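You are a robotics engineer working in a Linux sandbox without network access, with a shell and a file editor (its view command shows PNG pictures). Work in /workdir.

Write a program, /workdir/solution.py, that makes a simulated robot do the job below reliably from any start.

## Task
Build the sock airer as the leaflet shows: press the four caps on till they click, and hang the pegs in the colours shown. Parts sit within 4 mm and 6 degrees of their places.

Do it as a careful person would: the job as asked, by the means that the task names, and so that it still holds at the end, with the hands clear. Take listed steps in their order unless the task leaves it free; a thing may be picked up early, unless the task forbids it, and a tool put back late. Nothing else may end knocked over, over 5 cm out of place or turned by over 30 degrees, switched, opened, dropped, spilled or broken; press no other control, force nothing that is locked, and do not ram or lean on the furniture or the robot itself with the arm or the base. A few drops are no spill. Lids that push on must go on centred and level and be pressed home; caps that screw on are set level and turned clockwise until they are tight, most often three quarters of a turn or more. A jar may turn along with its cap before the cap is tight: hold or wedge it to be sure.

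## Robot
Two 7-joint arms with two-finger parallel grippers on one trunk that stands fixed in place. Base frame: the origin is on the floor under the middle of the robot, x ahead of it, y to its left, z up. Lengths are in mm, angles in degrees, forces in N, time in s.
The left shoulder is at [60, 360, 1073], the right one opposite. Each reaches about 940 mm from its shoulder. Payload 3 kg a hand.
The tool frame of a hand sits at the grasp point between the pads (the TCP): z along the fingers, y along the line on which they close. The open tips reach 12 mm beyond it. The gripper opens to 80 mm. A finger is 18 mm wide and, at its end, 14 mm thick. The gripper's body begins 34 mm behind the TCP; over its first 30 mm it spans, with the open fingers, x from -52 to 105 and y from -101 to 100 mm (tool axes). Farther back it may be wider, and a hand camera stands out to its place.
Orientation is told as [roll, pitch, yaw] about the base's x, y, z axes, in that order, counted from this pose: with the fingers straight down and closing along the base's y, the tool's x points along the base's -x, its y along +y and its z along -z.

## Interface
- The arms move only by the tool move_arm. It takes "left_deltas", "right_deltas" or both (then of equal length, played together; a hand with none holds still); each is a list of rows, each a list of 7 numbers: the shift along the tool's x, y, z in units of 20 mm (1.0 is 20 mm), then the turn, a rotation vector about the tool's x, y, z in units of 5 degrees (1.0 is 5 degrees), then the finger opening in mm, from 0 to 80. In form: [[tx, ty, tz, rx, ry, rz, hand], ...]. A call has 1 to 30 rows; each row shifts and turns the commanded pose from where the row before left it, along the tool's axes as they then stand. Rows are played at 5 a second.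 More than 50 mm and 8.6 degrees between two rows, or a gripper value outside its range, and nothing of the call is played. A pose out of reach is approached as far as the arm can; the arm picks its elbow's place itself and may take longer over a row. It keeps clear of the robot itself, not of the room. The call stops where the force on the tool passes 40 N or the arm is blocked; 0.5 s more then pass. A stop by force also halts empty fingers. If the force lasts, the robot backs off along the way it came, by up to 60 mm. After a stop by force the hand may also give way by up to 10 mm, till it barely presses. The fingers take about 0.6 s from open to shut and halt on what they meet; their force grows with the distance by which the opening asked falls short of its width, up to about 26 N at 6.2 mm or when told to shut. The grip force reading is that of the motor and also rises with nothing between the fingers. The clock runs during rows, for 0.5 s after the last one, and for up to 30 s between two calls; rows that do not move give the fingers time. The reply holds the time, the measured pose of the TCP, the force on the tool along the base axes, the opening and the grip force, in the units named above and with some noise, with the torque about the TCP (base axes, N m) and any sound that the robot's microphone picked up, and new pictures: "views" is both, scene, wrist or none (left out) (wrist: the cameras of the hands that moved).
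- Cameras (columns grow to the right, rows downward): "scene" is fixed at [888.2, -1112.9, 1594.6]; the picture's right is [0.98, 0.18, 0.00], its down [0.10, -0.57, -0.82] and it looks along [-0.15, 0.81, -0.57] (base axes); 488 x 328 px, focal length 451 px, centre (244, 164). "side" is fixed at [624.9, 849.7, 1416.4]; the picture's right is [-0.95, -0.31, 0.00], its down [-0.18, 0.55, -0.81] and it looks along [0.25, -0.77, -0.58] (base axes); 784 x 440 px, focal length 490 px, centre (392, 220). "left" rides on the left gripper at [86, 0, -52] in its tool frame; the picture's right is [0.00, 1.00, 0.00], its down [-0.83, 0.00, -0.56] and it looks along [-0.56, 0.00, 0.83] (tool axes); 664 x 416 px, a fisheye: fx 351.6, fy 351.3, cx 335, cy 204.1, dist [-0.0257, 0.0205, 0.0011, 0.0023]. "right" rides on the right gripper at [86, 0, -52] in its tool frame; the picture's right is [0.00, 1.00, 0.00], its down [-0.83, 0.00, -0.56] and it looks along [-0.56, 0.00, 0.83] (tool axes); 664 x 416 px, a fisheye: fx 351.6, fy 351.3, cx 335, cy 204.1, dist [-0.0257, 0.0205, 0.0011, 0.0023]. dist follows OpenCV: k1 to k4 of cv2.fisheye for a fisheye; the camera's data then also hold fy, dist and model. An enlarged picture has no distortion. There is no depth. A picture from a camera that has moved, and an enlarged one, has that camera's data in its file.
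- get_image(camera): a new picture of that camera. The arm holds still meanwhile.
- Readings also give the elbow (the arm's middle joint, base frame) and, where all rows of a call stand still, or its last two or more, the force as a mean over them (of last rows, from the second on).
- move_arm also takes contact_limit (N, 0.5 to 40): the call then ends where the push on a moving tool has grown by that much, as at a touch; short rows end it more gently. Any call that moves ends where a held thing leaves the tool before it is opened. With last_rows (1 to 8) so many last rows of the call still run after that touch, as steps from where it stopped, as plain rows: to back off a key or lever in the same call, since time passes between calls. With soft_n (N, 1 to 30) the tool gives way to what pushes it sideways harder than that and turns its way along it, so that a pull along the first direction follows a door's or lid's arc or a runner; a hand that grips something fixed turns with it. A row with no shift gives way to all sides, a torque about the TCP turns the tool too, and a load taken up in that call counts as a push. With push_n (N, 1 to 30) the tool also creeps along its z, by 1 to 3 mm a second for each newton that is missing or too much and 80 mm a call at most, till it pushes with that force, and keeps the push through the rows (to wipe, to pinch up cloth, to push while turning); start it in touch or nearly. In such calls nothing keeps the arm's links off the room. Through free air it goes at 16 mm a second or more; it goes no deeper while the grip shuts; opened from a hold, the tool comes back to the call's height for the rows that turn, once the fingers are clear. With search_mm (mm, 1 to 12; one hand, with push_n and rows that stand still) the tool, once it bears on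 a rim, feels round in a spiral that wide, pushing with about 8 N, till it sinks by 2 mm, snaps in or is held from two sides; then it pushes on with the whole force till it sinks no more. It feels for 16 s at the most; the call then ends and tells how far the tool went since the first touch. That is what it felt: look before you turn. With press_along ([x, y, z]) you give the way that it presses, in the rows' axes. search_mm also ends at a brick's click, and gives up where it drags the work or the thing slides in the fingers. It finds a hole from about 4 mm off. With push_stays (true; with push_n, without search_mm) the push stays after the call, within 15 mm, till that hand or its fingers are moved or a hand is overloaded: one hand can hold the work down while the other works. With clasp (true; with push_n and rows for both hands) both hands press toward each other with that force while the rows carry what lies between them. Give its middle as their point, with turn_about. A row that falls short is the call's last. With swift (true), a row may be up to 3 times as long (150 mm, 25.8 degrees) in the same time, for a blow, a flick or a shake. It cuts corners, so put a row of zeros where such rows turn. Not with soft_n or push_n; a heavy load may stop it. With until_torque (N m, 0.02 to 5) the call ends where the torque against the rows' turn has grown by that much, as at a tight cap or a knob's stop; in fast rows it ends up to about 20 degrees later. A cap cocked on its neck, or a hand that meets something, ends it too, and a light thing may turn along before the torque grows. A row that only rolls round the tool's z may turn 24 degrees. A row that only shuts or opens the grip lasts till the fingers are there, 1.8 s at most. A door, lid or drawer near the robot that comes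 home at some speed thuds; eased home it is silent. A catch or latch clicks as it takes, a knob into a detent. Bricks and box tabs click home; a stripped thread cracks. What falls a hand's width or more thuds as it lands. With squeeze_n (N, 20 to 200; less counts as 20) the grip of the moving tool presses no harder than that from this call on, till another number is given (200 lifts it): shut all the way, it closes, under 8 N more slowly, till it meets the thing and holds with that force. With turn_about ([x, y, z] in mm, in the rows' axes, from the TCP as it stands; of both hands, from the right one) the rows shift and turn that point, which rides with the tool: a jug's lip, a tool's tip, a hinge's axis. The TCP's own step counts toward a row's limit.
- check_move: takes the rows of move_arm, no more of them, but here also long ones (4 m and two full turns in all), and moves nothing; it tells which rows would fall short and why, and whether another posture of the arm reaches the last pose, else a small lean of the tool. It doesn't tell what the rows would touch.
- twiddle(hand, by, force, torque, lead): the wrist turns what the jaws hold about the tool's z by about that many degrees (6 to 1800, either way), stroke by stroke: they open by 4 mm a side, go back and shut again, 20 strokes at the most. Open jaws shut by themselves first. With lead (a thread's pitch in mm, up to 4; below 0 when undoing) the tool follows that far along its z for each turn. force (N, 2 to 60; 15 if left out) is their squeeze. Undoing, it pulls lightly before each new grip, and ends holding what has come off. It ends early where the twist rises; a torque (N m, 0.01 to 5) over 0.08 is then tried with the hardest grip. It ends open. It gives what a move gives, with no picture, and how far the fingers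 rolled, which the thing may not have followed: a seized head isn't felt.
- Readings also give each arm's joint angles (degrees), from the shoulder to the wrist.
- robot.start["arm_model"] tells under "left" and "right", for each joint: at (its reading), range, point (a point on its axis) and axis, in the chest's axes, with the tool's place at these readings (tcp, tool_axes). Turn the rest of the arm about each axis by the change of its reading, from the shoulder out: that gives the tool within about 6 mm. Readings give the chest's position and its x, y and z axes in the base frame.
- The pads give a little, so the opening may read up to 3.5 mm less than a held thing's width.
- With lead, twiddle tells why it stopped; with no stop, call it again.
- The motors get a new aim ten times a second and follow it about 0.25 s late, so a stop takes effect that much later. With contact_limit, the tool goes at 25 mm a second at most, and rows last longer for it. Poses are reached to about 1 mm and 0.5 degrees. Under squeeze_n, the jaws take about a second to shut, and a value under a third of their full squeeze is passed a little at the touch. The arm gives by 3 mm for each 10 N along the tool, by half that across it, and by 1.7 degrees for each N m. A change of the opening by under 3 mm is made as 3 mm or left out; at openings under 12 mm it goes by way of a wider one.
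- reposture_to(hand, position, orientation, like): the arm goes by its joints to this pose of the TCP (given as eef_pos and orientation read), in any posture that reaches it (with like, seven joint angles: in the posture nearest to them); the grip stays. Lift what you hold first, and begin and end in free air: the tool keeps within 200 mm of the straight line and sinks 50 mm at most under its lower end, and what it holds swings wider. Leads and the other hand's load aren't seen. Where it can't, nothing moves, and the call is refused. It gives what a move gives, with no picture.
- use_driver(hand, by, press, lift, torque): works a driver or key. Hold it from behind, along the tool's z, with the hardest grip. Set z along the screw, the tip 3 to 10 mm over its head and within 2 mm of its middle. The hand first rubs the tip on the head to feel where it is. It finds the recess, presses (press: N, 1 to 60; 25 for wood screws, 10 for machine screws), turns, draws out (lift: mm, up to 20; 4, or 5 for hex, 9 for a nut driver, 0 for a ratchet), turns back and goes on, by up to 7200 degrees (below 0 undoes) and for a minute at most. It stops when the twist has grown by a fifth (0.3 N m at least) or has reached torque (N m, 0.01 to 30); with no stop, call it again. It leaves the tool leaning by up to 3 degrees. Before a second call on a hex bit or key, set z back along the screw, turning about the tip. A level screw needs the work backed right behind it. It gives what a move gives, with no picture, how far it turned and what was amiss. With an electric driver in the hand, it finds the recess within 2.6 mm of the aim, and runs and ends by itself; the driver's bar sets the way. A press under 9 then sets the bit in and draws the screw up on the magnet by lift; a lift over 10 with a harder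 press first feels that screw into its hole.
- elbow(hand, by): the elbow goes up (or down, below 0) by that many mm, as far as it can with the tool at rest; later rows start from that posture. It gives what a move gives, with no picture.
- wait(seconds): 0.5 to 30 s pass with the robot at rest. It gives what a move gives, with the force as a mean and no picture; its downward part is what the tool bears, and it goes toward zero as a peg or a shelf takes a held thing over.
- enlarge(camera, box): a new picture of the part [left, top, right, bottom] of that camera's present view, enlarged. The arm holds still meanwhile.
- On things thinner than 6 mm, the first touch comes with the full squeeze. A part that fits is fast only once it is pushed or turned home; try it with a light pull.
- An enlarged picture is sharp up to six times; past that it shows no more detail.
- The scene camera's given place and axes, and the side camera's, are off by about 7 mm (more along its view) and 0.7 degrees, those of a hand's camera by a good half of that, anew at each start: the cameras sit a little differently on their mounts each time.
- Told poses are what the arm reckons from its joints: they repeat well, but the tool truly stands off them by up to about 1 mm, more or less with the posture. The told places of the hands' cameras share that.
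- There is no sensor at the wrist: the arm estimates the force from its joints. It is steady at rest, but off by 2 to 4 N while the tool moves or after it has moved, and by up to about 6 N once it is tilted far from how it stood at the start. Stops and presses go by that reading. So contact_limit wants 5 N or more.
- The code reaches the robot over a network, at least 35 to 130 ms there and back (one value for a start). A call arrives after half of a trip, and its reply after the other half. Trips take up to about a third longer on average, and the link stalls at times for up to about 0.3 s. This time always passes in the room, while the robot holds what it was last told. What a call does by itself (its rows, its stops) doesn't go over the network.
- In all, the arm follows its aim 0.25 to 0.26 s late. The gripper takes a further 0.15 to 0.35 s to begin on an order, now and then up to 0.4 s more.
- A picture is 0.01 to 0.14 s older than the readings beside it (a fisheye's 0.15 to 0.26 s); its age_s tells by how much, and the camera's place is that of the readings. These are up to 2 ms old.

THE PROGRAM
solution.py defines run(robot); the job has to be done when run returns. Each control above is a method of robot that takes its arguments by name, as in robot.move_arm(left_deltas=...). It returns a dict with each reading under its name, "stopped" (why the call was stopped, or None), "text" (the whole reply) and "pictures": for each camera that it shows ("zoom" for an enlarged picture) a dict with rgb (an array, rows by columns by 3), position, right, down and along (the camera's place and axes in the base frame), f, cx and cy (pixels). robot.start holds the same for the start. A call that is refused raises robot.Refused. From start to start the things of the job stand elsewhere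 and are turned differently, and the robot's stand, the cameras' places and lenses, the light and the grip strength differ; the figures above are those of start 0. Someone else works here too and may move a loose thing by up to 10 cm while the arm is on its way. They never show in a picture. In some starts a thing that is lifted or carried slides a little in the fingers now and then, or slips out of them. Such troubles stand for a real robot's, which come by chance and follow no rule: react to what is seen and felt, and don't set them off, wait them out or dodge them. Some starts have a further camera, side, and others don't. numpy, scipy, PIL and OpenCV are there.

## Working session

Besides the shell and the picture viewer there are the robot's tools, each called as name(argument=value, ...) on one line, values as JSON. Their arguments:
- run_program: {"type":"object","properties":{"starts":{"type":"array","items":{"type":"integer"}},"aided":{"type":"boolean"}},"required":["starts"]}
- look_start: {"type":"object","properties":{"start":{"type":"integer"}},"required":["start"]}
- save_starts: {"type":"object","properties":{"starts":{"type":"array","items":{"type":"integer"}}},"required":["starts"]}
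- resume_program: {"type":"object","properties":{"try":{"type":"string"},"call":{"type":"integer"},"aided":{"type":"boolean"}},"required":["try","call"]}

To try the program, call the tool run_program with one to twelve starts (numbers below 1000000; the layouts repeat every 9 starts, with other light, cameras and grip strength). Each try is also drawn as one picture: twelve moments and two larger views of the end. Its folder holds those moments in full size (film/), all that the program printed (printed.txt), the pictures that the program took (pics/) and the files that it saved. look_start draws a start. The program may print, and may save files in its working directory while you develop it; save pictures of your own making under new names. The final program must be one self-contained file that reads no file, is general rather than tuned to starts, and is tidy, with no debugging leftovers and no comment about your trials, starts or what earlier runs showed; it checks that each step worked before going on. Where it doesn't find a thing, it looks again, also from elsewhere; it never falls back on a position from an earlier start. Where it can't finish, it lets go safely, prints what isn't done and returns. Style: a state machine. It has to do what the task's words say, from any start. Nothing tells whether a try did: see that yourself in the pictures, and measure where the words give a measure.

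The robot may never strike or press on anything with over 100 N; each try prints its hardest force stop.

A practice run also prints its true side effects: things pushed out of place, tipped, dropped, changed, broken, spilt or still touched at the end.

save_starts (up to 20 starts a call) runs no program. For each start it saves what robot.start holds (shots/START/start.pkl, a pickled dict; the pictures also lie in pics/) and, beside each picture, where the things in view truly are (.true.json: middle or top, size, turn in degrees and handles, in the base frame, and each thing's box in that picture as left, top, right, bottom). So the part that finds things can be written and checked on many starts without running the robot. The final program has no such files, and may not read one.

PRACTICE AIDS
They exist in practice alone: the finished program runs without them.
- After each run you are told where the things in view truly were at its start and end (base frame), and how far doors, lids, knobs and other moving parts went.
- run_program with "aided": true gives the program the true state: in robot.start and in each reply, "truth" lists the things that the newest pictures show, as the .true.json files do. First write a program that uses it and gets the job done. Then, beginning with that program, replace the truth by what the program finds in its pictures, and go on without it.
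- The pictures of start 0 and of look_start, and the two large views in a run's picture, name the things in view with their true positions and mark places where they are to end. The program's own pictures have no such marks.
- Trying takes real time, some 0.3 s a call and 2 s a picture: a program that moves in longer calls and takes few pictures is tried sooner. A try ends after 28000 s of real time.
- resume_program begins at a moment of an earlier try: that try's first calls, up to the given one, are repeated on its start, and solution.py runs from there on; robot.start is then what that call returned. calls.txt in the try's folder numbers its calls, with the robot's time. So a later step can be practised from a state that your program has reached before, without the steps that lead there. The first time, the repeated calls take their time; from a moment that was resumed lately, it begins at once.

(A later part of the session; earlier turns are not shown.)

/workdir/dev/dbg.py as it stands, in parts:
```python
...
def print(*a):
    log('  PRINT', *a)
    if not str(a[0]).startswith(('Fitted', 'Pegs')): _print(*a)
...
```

```bash
cd /workdir/dev; cat dbg.py mk.py ld.py x_haul.py lg.sh show.sh ed.py
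```

```text
# ---- development logging
import pickle, time, sys, base64
np.set_printoptions(precision=1, suppress=True, linewidth=200)
LOG = open('log.txt', 'w')
_print = print
def log(*a):
    _print(*a, file=LOG, flush=True)
def print(*a):
    log('  PRINT', *a)
    if not str(a[0]).startswith(('Fitted', 'Pegs')): _print(*a)
class Spy:
    def __init__(s, robot): s.r = robot; s.n = 0; s.t = 0; s.Refused = robot.Refused; s.start = robot.start; s.truth = []; s.state = ''; s.best = s.troubles = 0; s.told = set()
    def __getattr__(s, name):
        f = getattr(s.r, name)
        def call(**k):
            s.n += 1
            r = f(**k); s.t = r.get('time', s.t)
            if r.get('truth') and r.get('pictures'):
                s.truth = r['truth']
                with open('truth.pkl', 'ab') as out: pickle.dump((s.n, s.t, s.truth), out)
                B = getattr(s, 'B', None) if 'B' in s.__dict__ else None
                if B and B.scene.jobs and B.scene.base and s.state != 'look_round':
                    for t in s.truth:
                        P = [p for p in B.scene.airer + B.scene.loose if p.kind in t['name'].split()[-1] and (p.kind != 'peg' or p.colour in t['name'])]
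                        if P:
                            p = min(P, key=lambda p: np.linalg.norm(p.centre - t['centre'])); key = tuple(np.round(np.array(t['centre']) / 8))
                            if np.linalg.norm(p.centre - t['centre']) > (2.5 if any(a.load is p for a in B.arms) else 7) and key not in s.told:
                                s.told.add(key); log('   !! #%d' % s.n, t['name'], 'is at', t['centre'], 'model', p.centre, 'HELD' if any(a.load is p for a in B.arms) else '')
            if name == 'move_arm':
                h = 'left' if 'left_deltas' in k else 'right'
                extra = [l for l in r['text'].split('\n') if not l.startswith(('left_', 'right_', 'time', 'chest', 'left j', 'right j', 'stops so', 'truth'))]
                o = k.get('contact_limit', '')
                if o or r['stopped'] or r.get('heard') or r[h + '_grip_width'] < 1:
                    log('   #%d t=%.0f' % (s.n, s.t), h[0], o, r[h + '_eef_pos'], 'F', r[h + '_ft_force'], 'w', r[h + '_grip_width'], 'STOP' if 'as much as was asked' in str(r['stopped']) else 'STOPPED ' + r['stopped'][:150] if r['stopped'] else '', 'HEARD ' + r['heard'] if r.get('heard') else '')
            return r
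        return call
_fit = fit_shape
def shape_name(shape):
    return next((k for k, v in SHAPES.items() if v is shape), 'peg_above' if shape is PEG_ABOVE_BLOCK else 'other')
def pack(v):
    d = dict(v.__dict__); d['rgb'] = cv2.imencode('.png', v.rgb.astype(np.uint8))[1]; return d
def fit_shape(sights, colour, pose, slack, reach=5.0, frame=np.eye(3), pivot=None, blockers=()):
    f = _fit(sights, colour, pose, slack, reach, frame, pivot, blockers)
    SPY.best = max(SPY.best, f.support) if SPY.state == 'align' and frame[0, 0] != 1 else 0
    if SPY.state not in ('take_stock', 'look_round') and colour:
        v, shape = sights[0]; c = shape.centre if pivot is None else place(inverse(pose), pivot); kind = shape_name(shape)
        at = place(f.pose, shape.centre if kind != 'peg_above' else SHAPES['peg'].centre)
        T = [t for t in SPY.truth if kind[:3] in t['name'].split()[-1]]
        e = min((at - t['centre'] for t in T), key=np.linalg.norm, default=None)
        if not hasattr(v, 'number'):
            v.number = SPY.n; pickle.dump(pack(v), open('v%04d.pkl' % SPY.n, 'wb'))
        with open('fits.pkl', 'ab') as out:
            pickle.dump(dict(n=v.number, state=SPY.state, kind=kind, colour=colour, pose=pose, slack=slack, reach=reach, frame=frame, pivot=pivot, blockers=list(blockers), fit=(f.pose, f.support, f.seen)), out)
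        if not (SPY.state == 'align' and frame[0, 0] != 1): log('   fit #%d %s %.2f/%d e%.1f' % (v.number, kind, f.support, f.seen, f.ends), 'moved', place(f.pose, c) - place(pose, c), Rotation.from_matrix(f.pose[:3, :3] @ pose[:3, :3].T).as_rotvec(degrees=True), '' if e is None or np.linalg.norm(e) > 30 else 'err %s' % e)
    return f
_find_load = Arm.find_load
def find_load(a, view, blockers):
    h = a.hold; n = SPY.fits = 0; t = time.process_time()
    _find_load(a, view, blockers)
    d = a.hold @ inverse(h); at = a.load.centre
    T = [t for t in SPY.truth if a.load.kind[:3] in t['name'].split()[-1]]
    e = min((at - t['centre'] for t in T), key=np.linalg.norm, default=None)
    log('   load #%d %s best %.2f' % (SPY.n, a.load.kind, SPY.best), 'slid', d[:3, 3], Rotation.from_matrix(d[:3, :3]).as_rotvec(degrees=True), '' if e is None or np.linalg.norm(e) > 30 else 'err %s' % e, 'cpu %.1f' % (time.process_time() - t))
    SPY.best = 0
Arm.find_load = find_load
def dump_state(B):
    keep = B.robot, B.views; B.robot = None; B.views = []
    for a in B.arms: a.robot = None
    def plain(o, memo):
        if id(o) in memo: return memo[id(o)]
        if isinstance(o, State): return {'__s': o.name}
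        if isinstance(o, (list, tuple)): return type(o)(plain(x, memo) for x in o)
        if type(o).__name__ in ('Builder', 'Arm', 'Kinematics', 'Scene', 'Part', 'Job', 'Transfer', 'Planner', 'Grasp', 'Haul'):
            d = memo[id(o)] = {'__c': type(o).__name__}
            for k, v in o.__dict__.items(): d[k] = plain(v, memo)
            return d
        return o
    pickle.dump(plain(B, {}), open('s%04d.pkl' % SPY.n, 'wb'))
    B.robot, B.views = keep
    for a in B.arms: a.robot = B.robot
def load_state(data):
    def build(o, memo):
        if id(o) in memo: return memo[id(o)]
        if isinstance(o, (list, tuple)): return type(o)(build(x, memo) for x in o)
        if isinstance(o, dict) and '__s' in o: return State[o['__s']]
        if isinstance(o, dict) and '__c' in o:
            x = memo[id(o)] = object.__new__(globals()[o['__c']])
            for k, v in o.items():
                if k != '__c': x.__dict__[k] = build(v, memo)
            return x
        return o
    return build(data, {})
class Halt(BaseException): pass
def traced(name):
    f = getattr(Builder, name)
    def g(B):
        SPY.state = name; SPY.B = B; t = time.process_time()
        if name in ('choose', 'recover', 'align', 'reach'): dump_state(B)
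        if name == 'choose' and sum(j.done for j in B.scene.jobs) >= STOP_AFTER: raise Halt
        if name == 'take_stock': pickle.dump([pack(v) for v in B.views], open('round%04d.pkl' % SPY.n, 'wb')); dump_state(B)
        log('%s #%d t=%.0f' % (name.upper(), SPY.n, SPY.t))
        try: r = f(B)
        except Trouble as e:
            log('  TROUBLE', e)
            SPY.troubles += 1
            if SPY.troubles >= STOP_SETBACKS: print('halt', name, e); raise Halt
            _print('#%d' % SPY.n, end=' ')
            raise
        if name == 'take_stock': log('  STOCK', dict(Counter(p.kind for p in B.scene.loose)), 'base', B.scene.base.pose[:2, 3], round(heading(B.scene.base.pose[:3, 0])), 'cpu %.0f' % (time.process_time() - t))
        if name == 'choose' and B.transfer and r.name in ('REACH', 'SIGHT_SEAT'):
            T = B.transfer; e = (B.scene.goal(T.job) if T.job else T.spot) @ T.last_twist @ T.grasp.pose
            d = lambda p: '(%d,%d) y%d l%d' % (*p[:2, 3], heading(-p[:3, 0]), np.degrees(np.arcsin(p[2, 0])))
            log('  PLAN %s %s %s -> %s %s m%d o%d/%d cpu %.0fs' % (T.arm.name, T.part.kind, d(T.pick), T.job.name if T.job else 'SPOT', d(e), T.mark, T.first_opening, T.last_opening, time.process_time() - t))
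        return r
    setattr(Builder, name, g)
for _s in State:
    if _s is not State.DONE: traced(_s.name.lower())
STOP_AFTER, STOP_SETBACKS, RESUME = 99, 99, None
def FIXUP(B):
    B.scene.__dict__.setdefault("clue", None); B.transfer = None; B.detours = 0
    for a in B.arms: a.__dict__.setdefault('span', 0)

def run(robot):
    global SPY
    SPY = Spy(robot)
    try:
        if RESUME:
            B = load_state(pickle.loads(base64.b64decode(RESUME[1]))); B.robot = SPY; SPY.n = RESUME[0]
            for a in B.arms: a.robot = SPY
            B.setbacks = 0
            FIXUP(B)
            B.run(State[RESUME[2]])
        else:
            Builder(SPY).run()
    except Halt:
        print('halted at', SPY.n)
    except Exception:
        import traceback; log(traceback.format_exc()); _print('CRASH', traceback.format_exc()[-250:])
    import resource
    log('END t=%.0f calls %d cpu %.0f rss %d' % (SPY.t, SPY.n, time.process_time(), resource.getrusage(resource.RUSAGE_SELF).ru_maxrss / 1024))

# ---- drop injection
DROPS = None     # kind -> chance per carry
SKIP = ()        # kinds that are left where they fall
import zlib
_travel = Builder.travel
def travel(B, arm, target, opening=None):
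    if DROPS and arm.load and SPY.state in ('align', 'lay_down') and apart(arm.pose, target)[0] > 60:
        if 'rng' not in SPY.__dict__: SPY.rng = np.random.default_rng(zlib.crc32(np.array(SPY.start['left_eef_pos']).tobytes()) + SEED); SPY.dropped = Counter()
        job = B.transfer.job
        if job and not SPY.dropped[job.name] and SPY.rng.random() < DROPS.get(arm.load.kind, 0):
            SPY.dropped[job.name] += 1
            for o in B.arms:
                if o is not arm: B.park(o)
            poses = [arm.pose] + paced([arm.pose] + B.planner.route(arm, target), ROW_SHIFT)
            k = int(len(poses) * SPY.rng.uniform(*DROP_SPAN)); rows = []
            for i, (a, b) in enumerate(zip(poses, poses[1:])):
                c = inverse(a) @ b
                rows.append([*c[:3, 3] / 20, *Rotation.from_matrix(c[:3, :3]).as_rotvec(degrees=True) / 5, 0 if i < k - 1 else arm.span + 14])
            rows = (rows + [[0] * 6 + [arm.span + 14]] * 3)[:k + 3]
            log('  DROP', job.name, 'row', k, 'of', len(poses), poses[min(k, len(poses) - 1)][:3, 3]); _print('drop', job.name, end='; ')
            load = arm.load; arm.load = None; arm.play(rows); arm.grip(0); arm.load = load; SPY.lost = job
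            SPY.troubles -= 1
            arm.check_load()
    return _travel(B, arm, target, opening)
Builder.travel = travel
SEED, DROP_SPAN = 0, (0.1, 1.0)
_take_stock = Builder.take_stock
def take_stock(B):
    r = _take_stock(B)
    for p in B.scene.loose:
        if p.askew or p.kind in ('cap', 'peg') and not p.upright: log('  FALLEN', p.kind, p.colour, p.centre, 'axis', np.round(100 * p.pose[:3, p.shape.axis]), 'askew' * p.askew)
    job = SPY.__dict__.get('lost')
    if job and job.kind in SKIP:
        if B.searches < 2 and r is not State.CHOOSE or B.searches == 0 and len(B.views) == 4:
            B.searches = 1
            if len(B.views) == 4: return State.LOOK_CLOSER
        B.scene.jobs.remove(job); SPY.lost = None; B.stale, B.searches, B.setbacks = False, 0, 0
        B.scene.loose = [p for p in B.scene.loose if p.upright and not p.askew]
        return State.CHOOSE
    return r
Builder.take_stock = take_stock
"""mk.py STOP_AFTER STOP_SETBACKS [run call STATE]"""
import sys,ld,base64,glob
s=ld.source()+'\n\n'+open('/workdir/dev/dbg.py').read()
s+='\nSTOP_AFTER, STOP_SETBACKS = %s, %s\n'%tuple(sys.argv[1:3])
if len(sys.argv)>3:
    f=glob.glob('/workdir/runs/%s/s%04d.pkl'%(sys.argv[3].replace('_','_start'),int(sys.argv[4])))[0]
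    s+='RESUME = (%s, %r, %r)\n'%(sys.argv[4],base64.b64encode(open(f,'rb').read()),sys.argv[5])
import os
s+=os.environ.get('X','')+'\n'
open('/workdir/solution.py','w').write(s)
import glob,sys
def source(upto='zzz'):
    return ''.join(open(f).read() for f in sorted(glob.glob('/workdir/src/*.py')) if f.split('/')[-1]<upto)
if __name__=='__main__':
    s=source()
    for extra in sys.argv[1:]: s+='\n\n'+open(extra).read()
    open('/workdir/solution.py','w').write(s)
def choose(B):
    global PLAN
    def report(tag):
        arm, tool = B.planner.viewpoint(place(B.scene.base.pose, 100 * UP), 330, B.arms, [], (0, 180))
        B.travel(arm, tool, 80); arm.look(); P = inverse(B.scene.base.pose)
        log('REPORT', tag, 'model', B.scene.base.pose[:2, 3], round(heading(B.scene.base.pose[:3, 0]), 1))
        T = SPY.truth; b = [t for t in T if 'base' in t['name']][0]; log('  base', b)
        log('  ', [(t['name'].split()[-1], place(P, t['centre']).round().tolist()) for t in T if t['name'].split()[-1] in ('bar', 'rail', 'leg')])
    report('')
    if not PLAN: raise Halt
    return B.haul_toward(PLAN.pop(0))
PLAN = [shifted(SITE, 60 * Y), flat_pose(688, 63, TABLE, 90), flat_pose(688, 63, TABLE, 0), flat_pose(688, 63, TABLE, -90), SITE, SITE]
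Builder.choose = choose
_play = Arm.play
def play(a, rows, **k):
    if SPY.state == 'move_base' and len(rows) > 10 and not k:
        for i in range(0, len(rows), 8):
            r = _play(a, rows[i:i + 8]); log('    F', r[a.name + '_ft_force'], r[a.name + '_torque'], a.opening)
            if r['stopped']: break
        return r
    return _play(a, rows, **k)
Arm.play = play
#!/bin/bash
# lg.sh run_start [width] : compact log
f=$(ls -d /workdir/runs/${1/_/_start}* | head -1)/log.txt
sed -e "s/  */ /g; s/\[ /[/g" $f | grep -v -E "^(REACH|GRASP|LAY_DOWN|RELEASE|VERIFY|INSERT|CHOOSE)| PRINT Fitted" | cut -c1-${2:-200}
show () 
{ 
    ./lg.sh $1 140 | awk -v a="$2" -v b="$3" '{ if (match($0,/#[0-9]+/)) n=substr($0,RSTART+1,RLENGTH-1)+0; if (n>=a && n<=b) print }' | grep -v -E "^(ALIGN|SIGHT)"
}
def sub(f,a,b,n=1):
    s=open('/workdir/src/'+f).read(); assert s.count(a)>=1,(f,a); assert n!=1 or s.count(a)==1,(f,a,s.count(a)); open('/workdir/src/'+f,'w').write(s.replace(a,b))
def span(f,start,end,b):
    """replace from start up to (not including) end"""
    s=open('/workdir/src/'+f).read(); assert s.count(start)==1,(f,start,s.count(start)); i=s.index(start); j=s.index(end,i+1) if end else len(s); open('/workdir/src/'+f,'w').write(s[:i]+b+s[j:])
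```

```bash
cd /workdir/dev; cat w1.py t19.py st.py; cat mock.py dm.py | head -220
```

```text
PALM = np.array([0, 0, -70.0])
def wriggle(starts, opening, obstacles, held, middle, chance):
    """A way for the hand from one of these tight poses out to free air, found by growing a tree of small steps."""
    def room(poses):
        return hand_room(poses, opening, obstacles, held)

    poses, rooms, parents = starts, room(starts), np.full(len(starts), -1)
    for it in range(80):
        palms = spread(poses, PALM[None])[:, 0]
        _, cell, crowd = np.unique(np.c_[palms // 15, poses[:, :2, 1] // 0.12], axis=0, return_inverse=True, return_counts=True)
        odds = np.exp(np.linalg.norm((palms - middle)[:, :2], axis=1) / 25 + np.clip(rooms, 0, 8) / 4) / crowd[cell.ravel()] ** 2
        picked = chance.choice(len(poses), 300, p=odds / odds.sum())
        steps = np.tile(np.eye(4), (300, 1, 1))
        steps[:, :3, :3] = Rotation.from_rotvec(chance.uniform(-2.5, 2.5, (300, 3)), degrees=True).as_matrix()
        steps[:, :3, 3] = chance.uniform(-8, 8, (300, 3))
        new = poses[picked] @ pose_of(PALM) @ steps @ pose_of(-PALM)
        new_rooms = room(new)
        ok = new_rooms > np.minimum(rooms[picked], 3)
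        free = len(poses) + np.flatnonzero(new_rooms[ok] > 12)
        poses, rooms, parents = np.vstack([poses, new[ok]]), np.r_[rooms, new_rooms[ok]], np.r_[parents, picked[ok]]
        for rise in range(20, 260, 20):
            free = free[room(raised(poses[free], rise)) > 12]
        if len(free):
            way = [free[0]]
            while parents[way[-1]] >= 0:
                way.append(parents[way[-1]])
            return poses[way[::-1]]
    return None

def pinches(part, opening, chance, count=3000):
    """Tool poses from which the shutting jaws would gather up a small part, wherever it is between them."""
    points = chance.choice(place(part.pose, part.shape.core[2:-2]), count)
    most_skew = 55 if part.kind == "peg" else 180
    yaws = heading(part.pose[:3, 2]) + chance.uniform(-most_skew, most_skew, count) + chance.choice((0, 180), count)
    leans, asides = chance.uniform(-20, 58, count), chance.uniform(-1, 1, count) * (opening / 2 - 12)
    floor = place(part.pose, part.shape.corners)[:, 2].min()
    tools = np.array([pose_of((*point[:2], floor + tip_reach(lean)), hand_axes(yaw, lean)) @ pose_of(aside * Y) for point, yaw, lean, aside in zip(points, yaws, leans, asides)])
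    return shifted(tools, -tools[:, :3, 2] * (1, 1, 0) * 8)
exec(open('/workdir/dev/st.py').read()); exec(open('w1.py').read())
B=state('018_8',594); S=B.scene; base=S.base.pose; kind=sys.argv[1]; npegs=int(sys.argv[2])
parts=[S.base]+[Part(j.kind,j.colour,base@j.seat) for j in S.jobs[:12+npegs]]; boxes=[b for p in parts for b in p.boxes]
rng=np.random.default_rng(1); im=np.zeros((400,620,3),np.uint8); n=good=0; T0=time.time()
while n<int(sys.argv[3]):
    part=Part(kind,'red',base@flat_pose(rng.uniform(-90,90),rng.uniform(-145,145),6.1,rng.uniform(0,360))@RESTING[kind][1])
    c=place(part.pose,part.shape.corners); loc=place(inverse(base),c)
    if Boxes(boxes).distance(c).min()<-.5 or (np.abs(loc[:,:2])>TRAY_HALF).any(): continue
    n+=1; way=None; ch=np.random.default_rng(0); col=(0,0,255); t=time.time()
    for opening in (45,80):
        tools=pinches(part,opening,ch); ob=Boxes(boxes+part.boxes); tools=tools[hand_room(tools,opening,ob)>0.5]
        for arm in B.arms:
            if len(tools) and way is None:
                q,m=arm.kinematics.solve(tools,rounds=14); ok=tools[(m>0)&(arm_room(arm,q,ob)>0)]
                if len(ok):
                    col=(0,255,255); way=wriggle(ok,opening,ob,None,S.base.centre,ch)
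        if way is not None: col=(0,255,0) if opening<80 else (255,255,0); break
    good+=way is not None
    a,b=[tuple((np.array([310,200])-2*place(inverse(base)@part.pose,[0,0,z])[1::-1]).astype(int).tolist()) for z in (0,part.shape.length)]
    cv2.line(im,a,b,col,2); cv2.circle(im,b,6,col,-1)
print(kind,npegs,good,'of',n,'%.0fs'%(time.time()-T0)); cv2.rectangle(im,(8,8),(612,392),(255,255,255)); cv2.imwrite('/tmp/cov_%s%d.png'%(kind,npegs),im)
"""offline access to dumped states"""
exec(open('/workdir/dev/ov.py').read().split("if __name__")[0])
import time
_s=open('/workdir/dev/dbg.py').read(); exec(_s[_s.index('def load_state'):_s.index('class Halt')])
def state(r,n): return load_state(pickle.load(open(rundir(r)+'/s%04d.pkl'%n,'rb')))
def dsc(p): return '(%d,%d,%d) y%d l%d'%(*p[:3,3],heading(-p[:3,0]),np.degrees(np.arcsin(p[2,0])))
def plan(B,T):
    if not T: return None
    e=(B.scene.goal(T.job) if T.job else T.spot)@T.last_twist@T.grasp.pose
    return '%s %s %s -> %s %s m%d o%d/%d'%(T.arm.name,T.part.kind,dsc(T.pick),T.job.name if T.job else 'SPOT',dsc(e),T.mark,T.first_opening,T.last_opening)
"""kinematic mock: no pictures, true poses"""
exec(open('vt.py').read())
import time,json,glob,copy
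COL={'far':('purple','purple','blue','blue'),'near':('red','red','yellow','yellow')}
class Mock:
    class Refused(Exception): pass
    def __init__(s,st): s.start=st; s.t=0; s.calls=0; s.pics=0; s.worst=99
    def move_arm(s,left_deltas=None,right_deltas=None,**kw):
        arm=s.B.arms[1 if left_deltas else 0]; rows=left_deltas or right_deltas; P=arm.pose; q=arm.joints[None]; s.calls+=1
        for r in rows:
            assert np.linalg.norm(r[:3])*20<=50 and np.linalg.norm(r[3:6])*5<=8.6
            P=P@pose_of(np.array(r[:3])*20,Rotation.from_rotvec(np.array(r[3:6])*5,degrees=True).as_matrix())
            q,m=arm.kinematics.solve([P],q,6)
            if m[0]<-6: print('   margin',arm.name,m,q.round(),P[:3,3])
        s.t+=len(rows)*.2+.5; g=rows[-1][6]
        if g==0: g=s.B.transfer.part.shape.width-.5
        n=arm.name
        return {'stopped':None,'heard':'snap',n+'_eef_pos':P[:3,3],n+'_orientation':Rotation.from_matrix(P[:3,:3]@FINGERS_DOWN).as_euler('xyz',degrees=True),n+'_joint angles':q[0],n+'_grip_width':g,n+'_ft_force':np.zeros(3)}
def fit_shape(sights,colour,pose,*a,**k): return Fit(pose,.9,200,.9)
def look(s): s.robot.pics+=1; return None
Arm.look=look
LAY=pickle.load(open('layouts.pkl','rb'))
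def mock(k,quiet=False):
    st=pickle.load(open('/workdir/shots/%d/start.pkl'%k,'rb')); R=Mock(st); B=R.B=Builder(R); S=B.scene; L=LAY[k%9]
    S.jobs=leaflet_jobs(COL); S.base=Part(*L['base']); S.loose=[Part(*p) for p in L['loose']]; S.block,S.backdrop,S.ground=L['block'],L['backdrop'],L['ground']; B.stale=False
    state=State.CHOOSE; t0=time.time(); out=[]
    while state not in(State.DONE,State.LOOK_ROUND):
        t=time.time(); old=state
        try: state=getattr(B,state.name.lower())()
        except Trouble as e: print('TROUBLE',old,e); break
        if old is State.CHOOSE and state in(State.REACH,State.SIGHT_SEAT):
            T=B.transfer; p=T.pick; e=(S.goal(T.job) if T.job else T.spot)@T.last_twist@T.grasp.pose
            d=lambda p:'(%d,%d) y%d l%d'%(*p[:2,3],heading(-p[:3,0]),np.degrees(np.arcsin(p[2,0])))
            out.append('%s %s %s -> %s %s m%d o%d/%d %.0fs'%(T.arm.name[0],T.part.kind,d(p),T.job.name if T.job else 'SPOT',d(e),T.mark,T.first_opening,T.last_opening,time.time()-t))
            if not quiet: print(out[-1])
    print('layout',k,'done',sum(j.done for j in S.jobs),'transfers',len(out),'sim %.0f s, calls %d, pics %d, cpu %.0f'%(R.t,R.calls,R.pics,time.time()-t0))
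    return B
import builtins
def print(*a,**k):
    if not str(a[0]).startswith('Fitted'): builtins.print(*a,**k,flush=True)
if __name__=='__main__':
    for k in sys.argv[1:]: B=mock(int(k),len(sys.argv)>2)
exec(open('mock.py').read().split("if __name__")[0])
_r=Planner.route
def route(s,arm,target):
    try: return _r(s,arm,target)
    except Trouble:
        q,m=arm.kinematics.solve([target]); print('from',arm.pose[:3,3],arm.joints.round(),'to',target[:3,3],q.round(),m)
        ob=Boxes(s.scene.boxes(arm.load)); held=place(arm.hold, arm.load.shape.skin) if arm.load else None
        for P,j in((arm.pose,arm.joints),(target,q[0])):
            R=np.array([raised(P,r) for r in range(0,250,20)]); print(hand_room(R,arm.opening,ob,held).round(),arm.kinematics.solve(R,np.tile(j,(len(R),1)))[1].round())
        raise
Planner.route=route
for k in sys.argv[1:]: mock(int(k),True)
```

```bash
cd /workdir/runs; ls | tail -8; ls 027_start103 027_start103/film | head -80; grep -n -i "pop" -r 0*/log.txt | cut -c1-220 | head -20; cat 027_start103/printed.txt | tail -5
```

```text
025_start103
025_start104
025_start105
025_start106
025_start107
025_start108
026_start103
027_start103
027_start103:
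calls.txt
film
film.png
fits.pkl
log.txt
pics
printed.txt
solution.py
truth.pkl
v0497.pkl
v0504.pkl
v0509.pkl
v0518.pkl
v0522.pkl
v0531.pkl
v0541.pkl
v0550.pkl
v0554.pkl
v0563.pkl
v0568.pkl

027_start103/film:
00_815s.png
01_815s.png
02_859s.png
03_859s.png
04_859s.png
05_859s.png
06_905s.png
07_905s.png
08_905s.png
09_905s.png
10_940s.png
11_940s.png
027_start103/log.txt:70:   #558 t=922 l  [638.0, 117.8, 942.4] F [0.1, 0.6, -0.3] w 79.9  HEARD pop, pop, pop, pop
halt move_base the fingers met something over the base
halted at 570
```

```bash
cd /workdir/dev; ./lg.sh 027_103 330 | head -90 | grep -v "^ !!" | cut -c1-260
```

```text
REPORT model [686.5 -5.8] 0.6
 base {'name': 'teal airer base', 'centre': [687.0, -5.0, 758.0], 'size': [300.0, 190.0, 36.0], 'yaw': -89.0, 'tilt': 0, 'foot_top_z': [740.0, 776.0]}
 [('leg', [-73.0, -126.0, 112.0]), ('leg', [-73.0, 130.0, 112.0]), ('leg', [73.0, 128.0, 112.0]), ('leg', [73.0, -128.0, 112.0]), ('rail', [-0.0, 130.0, 186.0]), ('bar', [73.0, 0.0, 198.0]), ('rail', [1.0, -127.0, 186.0]), ('bar', [-73.0, 3.0, 198.0])]
MOVE_BASE #495 t=819
 fit #497 base 0.51/152 e0.6 moved [3.6 -2.5 -0. ] [-0. -0. -0.2] err [3.2 -3.3 -0.1]
 #499 t=826 r 8.0 [690.8, -136.5, 934.8] F [-0.9, -1.6, 1.2] w 43.9 
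 fit #504 base 0.61/152 e0.6 moved [0.4 -6.8 -0. ] [-0. -0. 0.1] err [3.6 -3.1 -0.1]
REPORT model [689.6 53.9] 0.6
 base {'name': 'teal airer base', 'centre': [686.0, 57.0, 758.0], 'size': [300.0, 190.0, 36.0], 'yaw': -89.0, 'tilt': 0, 'foot_top_z': [740.0, 776.0]}
 [('leg', [-76.0, -125.0, 112.0]), ('leg', [-77.0, 131.0, 112.0]), ('leg', [70.0, 131.0, 112.0]), ('leg', [70.0, -125.0, 112.0]), ('rail', [-3.0, 131.0, 186.0]), ('bar', [69.0, 3.0, 198.0]), ('rail', [-3.0, -124.0, 186.0]), ('bar', [-78.0, 3.0, 198.0])]
MOVE_BASE #506 t=837
 F [-0.4, -1.9, 0.6] [0.21, -0.07, 0.07] 79.9
 F [-0.8, 0.0, 0.6] [0.12, -0.06, -0.15] 79.9
 fit #509 base 0.52/222 e0.6 moved [-1. -0.4 -0. ] [-0. 0. 1.] err [2.6 -3.4 -0.1]
 #511 t=845 r 8.0 [615.5, 51.5, 941.3] F [0.1, -0.5, -0.1] w 79.9 
 F [-0.7, -0.6, -1.3] [0.09, -0.19, -0.43] 79.9
 F [-1.3, -1.5, 1.4] [0.27, -0.17, -0.43] 79.9
 F [-0.4, -0.3, -0.5] [0.04, -0.12, -0.35] 79.9
 F [-0.6, -1.9, 1.7] [0.35, -0.17, -0.36] 79.9
 F [-0.6, 0.3, -0.2] [0.01, -0.14, -0.06] 79.9
 F [-1.6, -1.1, 0.2] [0.1, -0.24, 0.06] 79.9
 fit #518 base 0.68/177 e0.7 moved [-2.3 0.3 -0. ] [0. -0. -0.7] err [0.4 -1.1 -0.1]
REPORT model [686.4 62.9] 88.4
 base {'name': 'teal airer base', 'centre': [686.0, 64.0, 758.0], 'size': [300.0, 190.0, 36.0], 'yaw': -2.0, 'tilt': 0, 'foot_top_z': [740.0, 776.0]}
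 [('leg', [-72.0, -128.0, 112.0]), ('leg', [-73.0, 128.0, 112.0]), ('leg', [73.0, 128.0, 112.0]), ('leg', [74.0, -128.0, 112.0]), ('rail', [0.0, 128.0, 186.0]), ('bar', [74.0, 0.0, 198.0]), ('rail', [1.0, -128.0, 186.0]), ('bar', [-73.0, 0.0, 198.0])]
MOVE_BASE #520 t=859
 fit #522 base 0.57/256 e0.4 moved [1. -0.7 -0. ] [-0. 0. 0.2] err [1.3 -1.8 -0.1]
 #524 t=866 r 8.0 [684.8, -10.9, 941.0] F [-1.3, -1.1, 0.1] w 79.9 
 F [0.0, -0.4, 0.0] [0.2, 0.0, 0.33] 79.9
 F [-1.5, 1.1, -0.5] [-0.11, -0.39, 0.51] 79.9
 F [-0.9, -0.3, 0.9] [0.21, -0.11, 0.38] 79.9
 F [-1.3, -0.9, 1.6] [0.33, -0.13, 0.37] 79.9
 F [-0.6, -0.6, -0.5] [0.16, 0.0, -0.04] 79.9
 F [-0.7, -0.2, 0.8] [0.31, -0.15, 0.06] 79.9
 fit #531 base 0.69/249 e0.9 moved [-0.3 0.4 0. ] [0. -0. 0.8] err [-0.1 -1.9 -0.1]
 F [-0.2, 0.1, -0.1] [0.15, -0.17, 0.05] 79.9
 F [0.0, -1.0, 0.1] [0.19, -0.12, 0.01] 79.9
REPORT model [686.9 65.1] 1.8
 base {'name': 'teal airer base', 'centre': [687.0, 67.0, 758.0], 'size': [300.0, 190.0, 36.0], 'yaw': -88.0, 'tilt': 0, 'foot_top_z': [740.0, 776.0]}
 [('leg', [-73.0, -126.0, 112.0]), ('leg', [-73.0, 130.0, 112.0]), ('leg', [72.0, 131.0, 112.0]), ('leg', [73.0, -125.0, 112.0]), ('rail', [0.0, 131.0, 186.0]), ('bar', [73.0, 3.0, 198.0]), ('rail', [0.0, -125.0, 186.0]), ('bar', [-73.0, 1.0, 198.0])]
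MOVE_BASE #534 t=881
 F [-0.7, 0.2, -0.4] [0.1, -0.13, -0.08] 79.9
 F [-0.2, -0.6, 0.9] [0.13, -0.13, -0.02] 79.9
 F [-0.6, 0.7, 0.2] [0.0, 0.0, -0.17] 79.9
 F [-1.7, 1.6, -0.2] [-0.32, -0.16, -0.08] 34.0
 F [-0.2, 0.5, -1.3] [-0.09, -0.05, -0.03] 34.0
 F [-0.6, 1.6, -1.4] [-0.33, -0.07, 0.0] 79.9
 fit #541 base 0.64/239 e0.8 moved [-0.4 3.4 -0. ] [-0. -0. -0.4] err [-0.4 1.5 -0.1]
 #543 t=897 l 8.0 [759.7, 70.5, 941.0] F [-1.5, 2.3, -0.5] w 79.9 
 F [0.5, 2.2, -0.7] [-0.39, 0.13, 0.33] 79.9
 F [0.1, 3.1, -1.6] [-0.14, 0.08, 0.41] 79.9
 F [-1.1, 2.0, -0.7] [-0.17, 0.1, 0.34] 79.9
 F [-1.6, 1.7, -1.1] [-0.08, -0.06, 0.44] 79.9
 F [-1.4, 1.9, -2.1] [-0.28, -0.19, -0.02] 79.9
 F [-1.2, 1.6, -2.0] [-0.13, -0.15, -0.12] 79.9
 fit #550 base 0.59/231 e0.6 moved [-0.4 0.3 -0. ] [-0. 0. 0.6] err [1.7 -0.5 0.9]
REPORT model [686.7 63.5] -88.8
 base {'name': 'teal airer base', 'centre': [685.0, 64.0, 757.0], 'size': [300.0, 190.0, 36.0], 'yaw': -179.0, 'tilt': 0, 'foot_top_z': [738.0, 776.0]}
 [('leg', [-73.0, -130.0, 110.0]), ('leg', [-73.0, 126.0, 112.0]), ('leg', [73.0, 126.0, 112.0]), ('leg', [72.0, -130.0, 110.0]), ('rail', [0.0, 125.0, 186.0]), ('bar', [72.0, -3.0, 197.0]), ('rail', [-1.0, -131.0, 184.0]), ('bar', [-74.0, -4.0, 197.0])]
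MOVE_BASE #552 t=912
 fit #554 base 0.72/265 e0.6 moved [-0.1 0.3 -0. ] [0. -0. -0.6] err [1.7 -0.2 0.9]
 #556 t=918 l 8.0 [685.5, 137.4, 940.5] F [-0.4, 1.0, 0.0] w 79.9 
 F [-3.3, 1.6, 0.5] [-0.14, -0.07, -1.14] 80.2
 #558 t=922 l [638.0, 117.8, 942.4] F [0.1, 0.6, -0.3] w 79.9 HEARD pop, pop, pop, pop
 F [0.1, 0.6, -0.3] [-0.12, -0.06, -0.53] 79.9
 F [-0.2, 2.9, 2.0] [-0.19, 0.15, -0.86] 79.9
 F [-1.8, 3.0, 1.3] [-0.32, 0.02, -0.72] 79.9
 F [-0.5, 1.9, -1.6] [-0.18, -0.13, -0.15] 79.9
 F [-0.9, 0.4, -1.8] [-0.07, -0.16, -0.02] 79.9
 fit #563 base 0.52/285 e0.7 moved [-0.2 10.6 -0. ] [-0. 0. -1.7] err [-0.1 18.7 -0.1]
 F [-1.6, 2.1, -1.8] [-0.32, -0.16, -0.06] 79.9
```

```bash
cd /workdir/runs/027_start103; ls pics | tail -8; python3 -c "
from PIL import Image
import glob
f=sorted(glob.glob('pics/*.png'))
ims=[Image.open(x) for x in f[-6:]]
W=Image.new('RGB',(664*2,416*3))
for i,m in enumerate(ims): W.paste(m.resize((664,416)),((i%2)*664,(i//2)*416))
W.save('/workdir/view/a.png'); print(f[-6:])"
```

```text
608_left.json
608_left.png
617_left.json
617_left.png
620_left.json
620_left.png
622_left.json
622_left.png
['pics/604_left.png', 'pics/606_left.png', 'pics/608_left.png', 'pics/617_left.png', 'pics/620_left.png', 'pics/622_left.png']
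```

View /workdir/view/a.png

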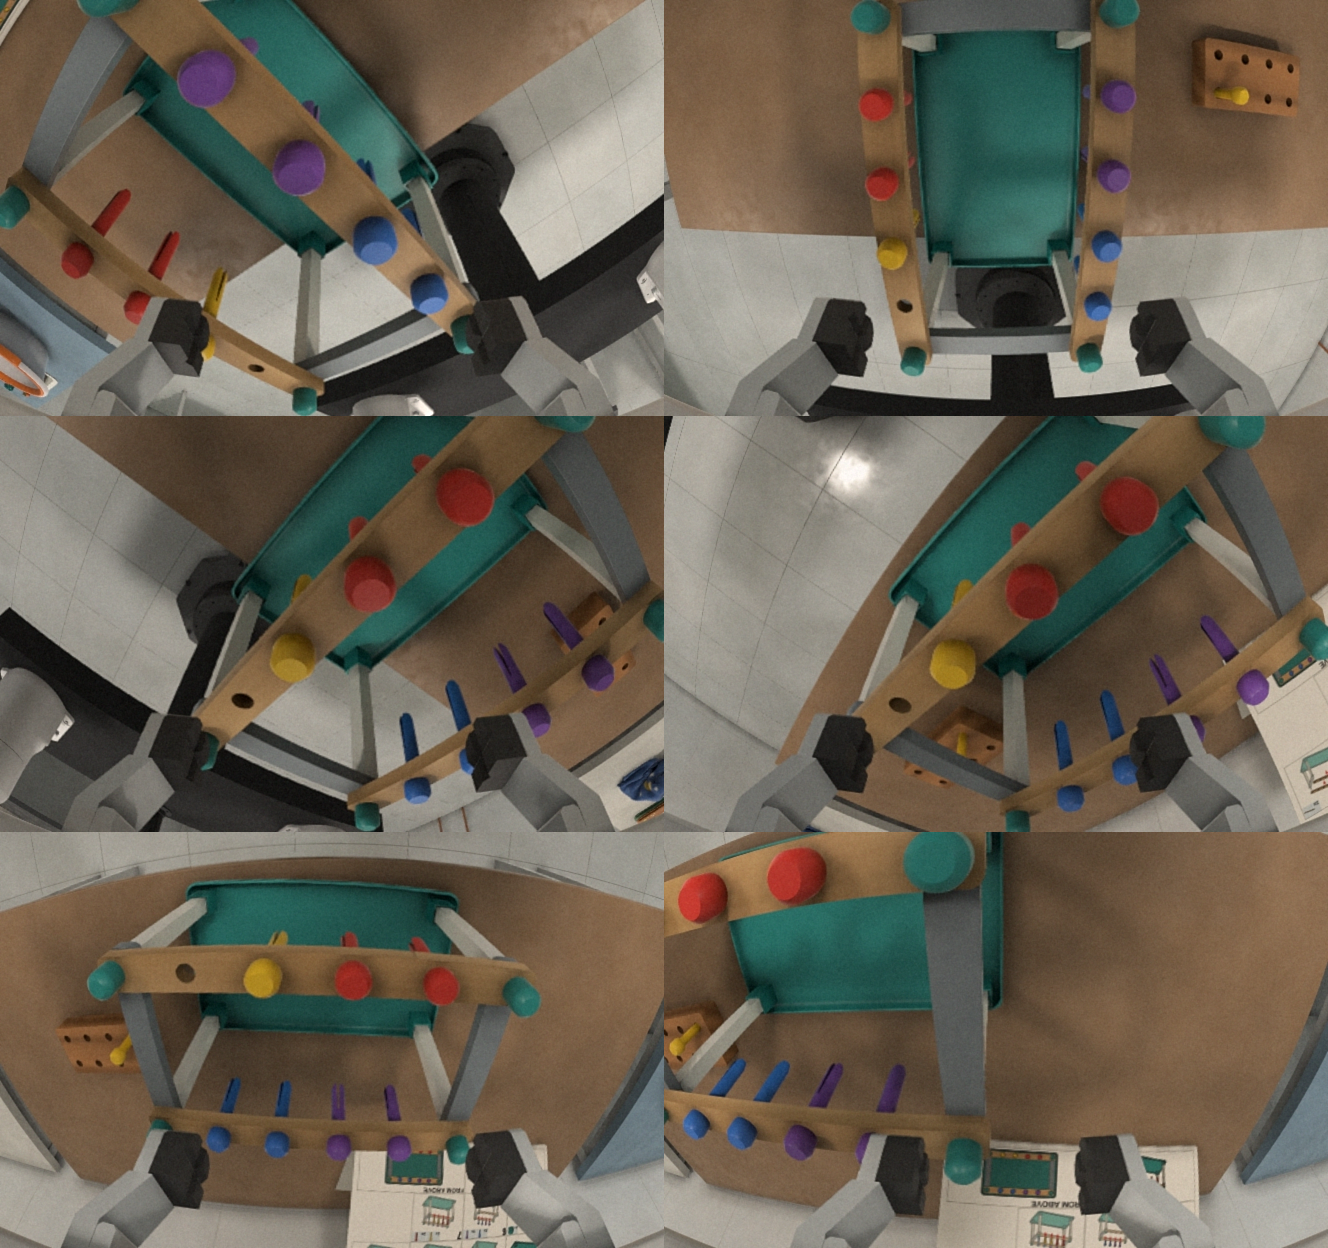

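```bash
cd /workdir/runs; grep -c DROP 0*/log.txt | grep -v ":0"; grep -h -E "DROP|FALLEN" 02[0-4]*/log.txt | cut -c1-120 | head -80
```

```text
022_start1/log.txt:7
  DROP far left cap row 8 of 19 [ 781.  -153.8 1025.2]
  DROP far right cap row 11 of 13 [ 762.1 -115.9  998.8]
  DROP near left cap row 16 of 17 [615.3 140.2 989.1]
  DROP near right cap row 6 of 11 [ 678.  -150.2  997.1]
  DROP purple peg 1 of the far bar row 6 of 16 [ 826.4 -198.5 1003.7]
  FALLEN peg purple [ 822.9 -139.3  748.2] axis [ -3. 100.   6.] 
  FALLEN peg purple [ 825.6 -141.1  748.2] axis [ -5. 100.   6.] 
  DROP purple peg 2 of the far bar row 10 of 13 [ 776.    10.6 1055. ]
  FALLEN peg purple [ 809.9 -114.3  765.8] axis [-28.  89.  35.] askew
  FALLEN peg purple [ 813.9 -142.2  759.8] axis [ 30. -84. -44.] askew
  DROP blue peg 3 of the far bar row 9 of 13 [ 763.8  -51.3 1084.1]
```

```bash
cd /workdir/runs/022_start1; ls | head -100 | tr '\n' ' '; ls film; cat printed.txt | tail -20
```

```text
calls.txt film film.png fits.pkl log.txt pics printed.txt round0373.pkl round0379.pkl round0440.pkl round0446.pkl round0472.pkl round0478.pkl round0500.pkl round0506.pkl round0533.pkl round0539.pkl round0564.pkl round0570.pkl round0580.pkl round0590.pkl round0600.pkl s0349.pkl s0361.pkl s0363.pkl s0364.pkl s0373.pkl s0379.pkl s0389.pkl s0391.pkl s0404.pkl s0413.pkl s0415.pkl s0418.pkl s0430.pkl s0431.pkl s0440.pkl s0446.pkl s0456.pkl s0458.pkl s0463.pkl s0472.pkl s0478.pkl s0488.pkl s0490.pkl s0491.pkl s0500.pkl s0506.pkl s0517.pkl s0519.pkl s0524.pkl s0533.pkl s0539.pkl s0548.pkl s0550.pkl s0555.pkl s0564.pkl s0570.pkl s0580.pkl s0590.pkl s0600.pkl solution.py truth.pkl v0351.pkl v0382.pkl v0394.pkl v0404.pkl v0406.pkl v0418.pkl v0420.pkl v0449.pkl v0461.pkl v0463.pkl v0481.pkl v0509.pkl v0522.pkl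 v0524.pkl v0542.pkl v0553.pkl v0555.pkl 00_619s.png
01_654s.png
02_689s.png
03_726s.png
04_765s.png
05_807s.png
06_897s.png
07_945s.png
08_996s.png
09_1050s.png
10_1108s.png
11_1110s.png
drop far left cap; #363 Setback in ALIGN: the cap has slipped from the right hand
drop far right cap; #391 Setback in ALIGN: the cap has slipped from the right hand
drop near left cap; #415 Setback in ALIGN: the cap has slipped from the right hand
#430 Setback in GRASP: the fingers met something beside the cap
drop near right cap; #458 Setback in ALIGN: the cap has slipped from the right hand
#463 Setback in VERIFY: the near right cap is not in its place
drop purple peg 1 of the far bar; #490 Setback in ALIGN: the peg has slipped from the right hand
drop purple peg 2 of the far bar; #519 Setback in ALIGN: the peg has slipped from the right hand
#524 Setback in VERIFY: the purple peg 2 of the far bar is not in its place
drop blue peg 3 of the far bar; #550 Setback in ALIGN: the peg has slipped from the right hand
#555 Setback in VERIFY: the blue peg 3 of the far bar is not in its place
Looking again for: [('peg', 'blue')]
#570 Setback in TAKE_STOCK: the base is not to be seen
Looking again for: [('peg', 'blue'), ('peg', 'red'), ('peg', 'yellow')]
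#580 Setback in CHOOSE: no hand can fetch the blue peg 4 of the far bar
#590 Setback in TAKE_STOCK: the base is not to be seen
halt take_stock the base is not to be seen
halted at 600
```

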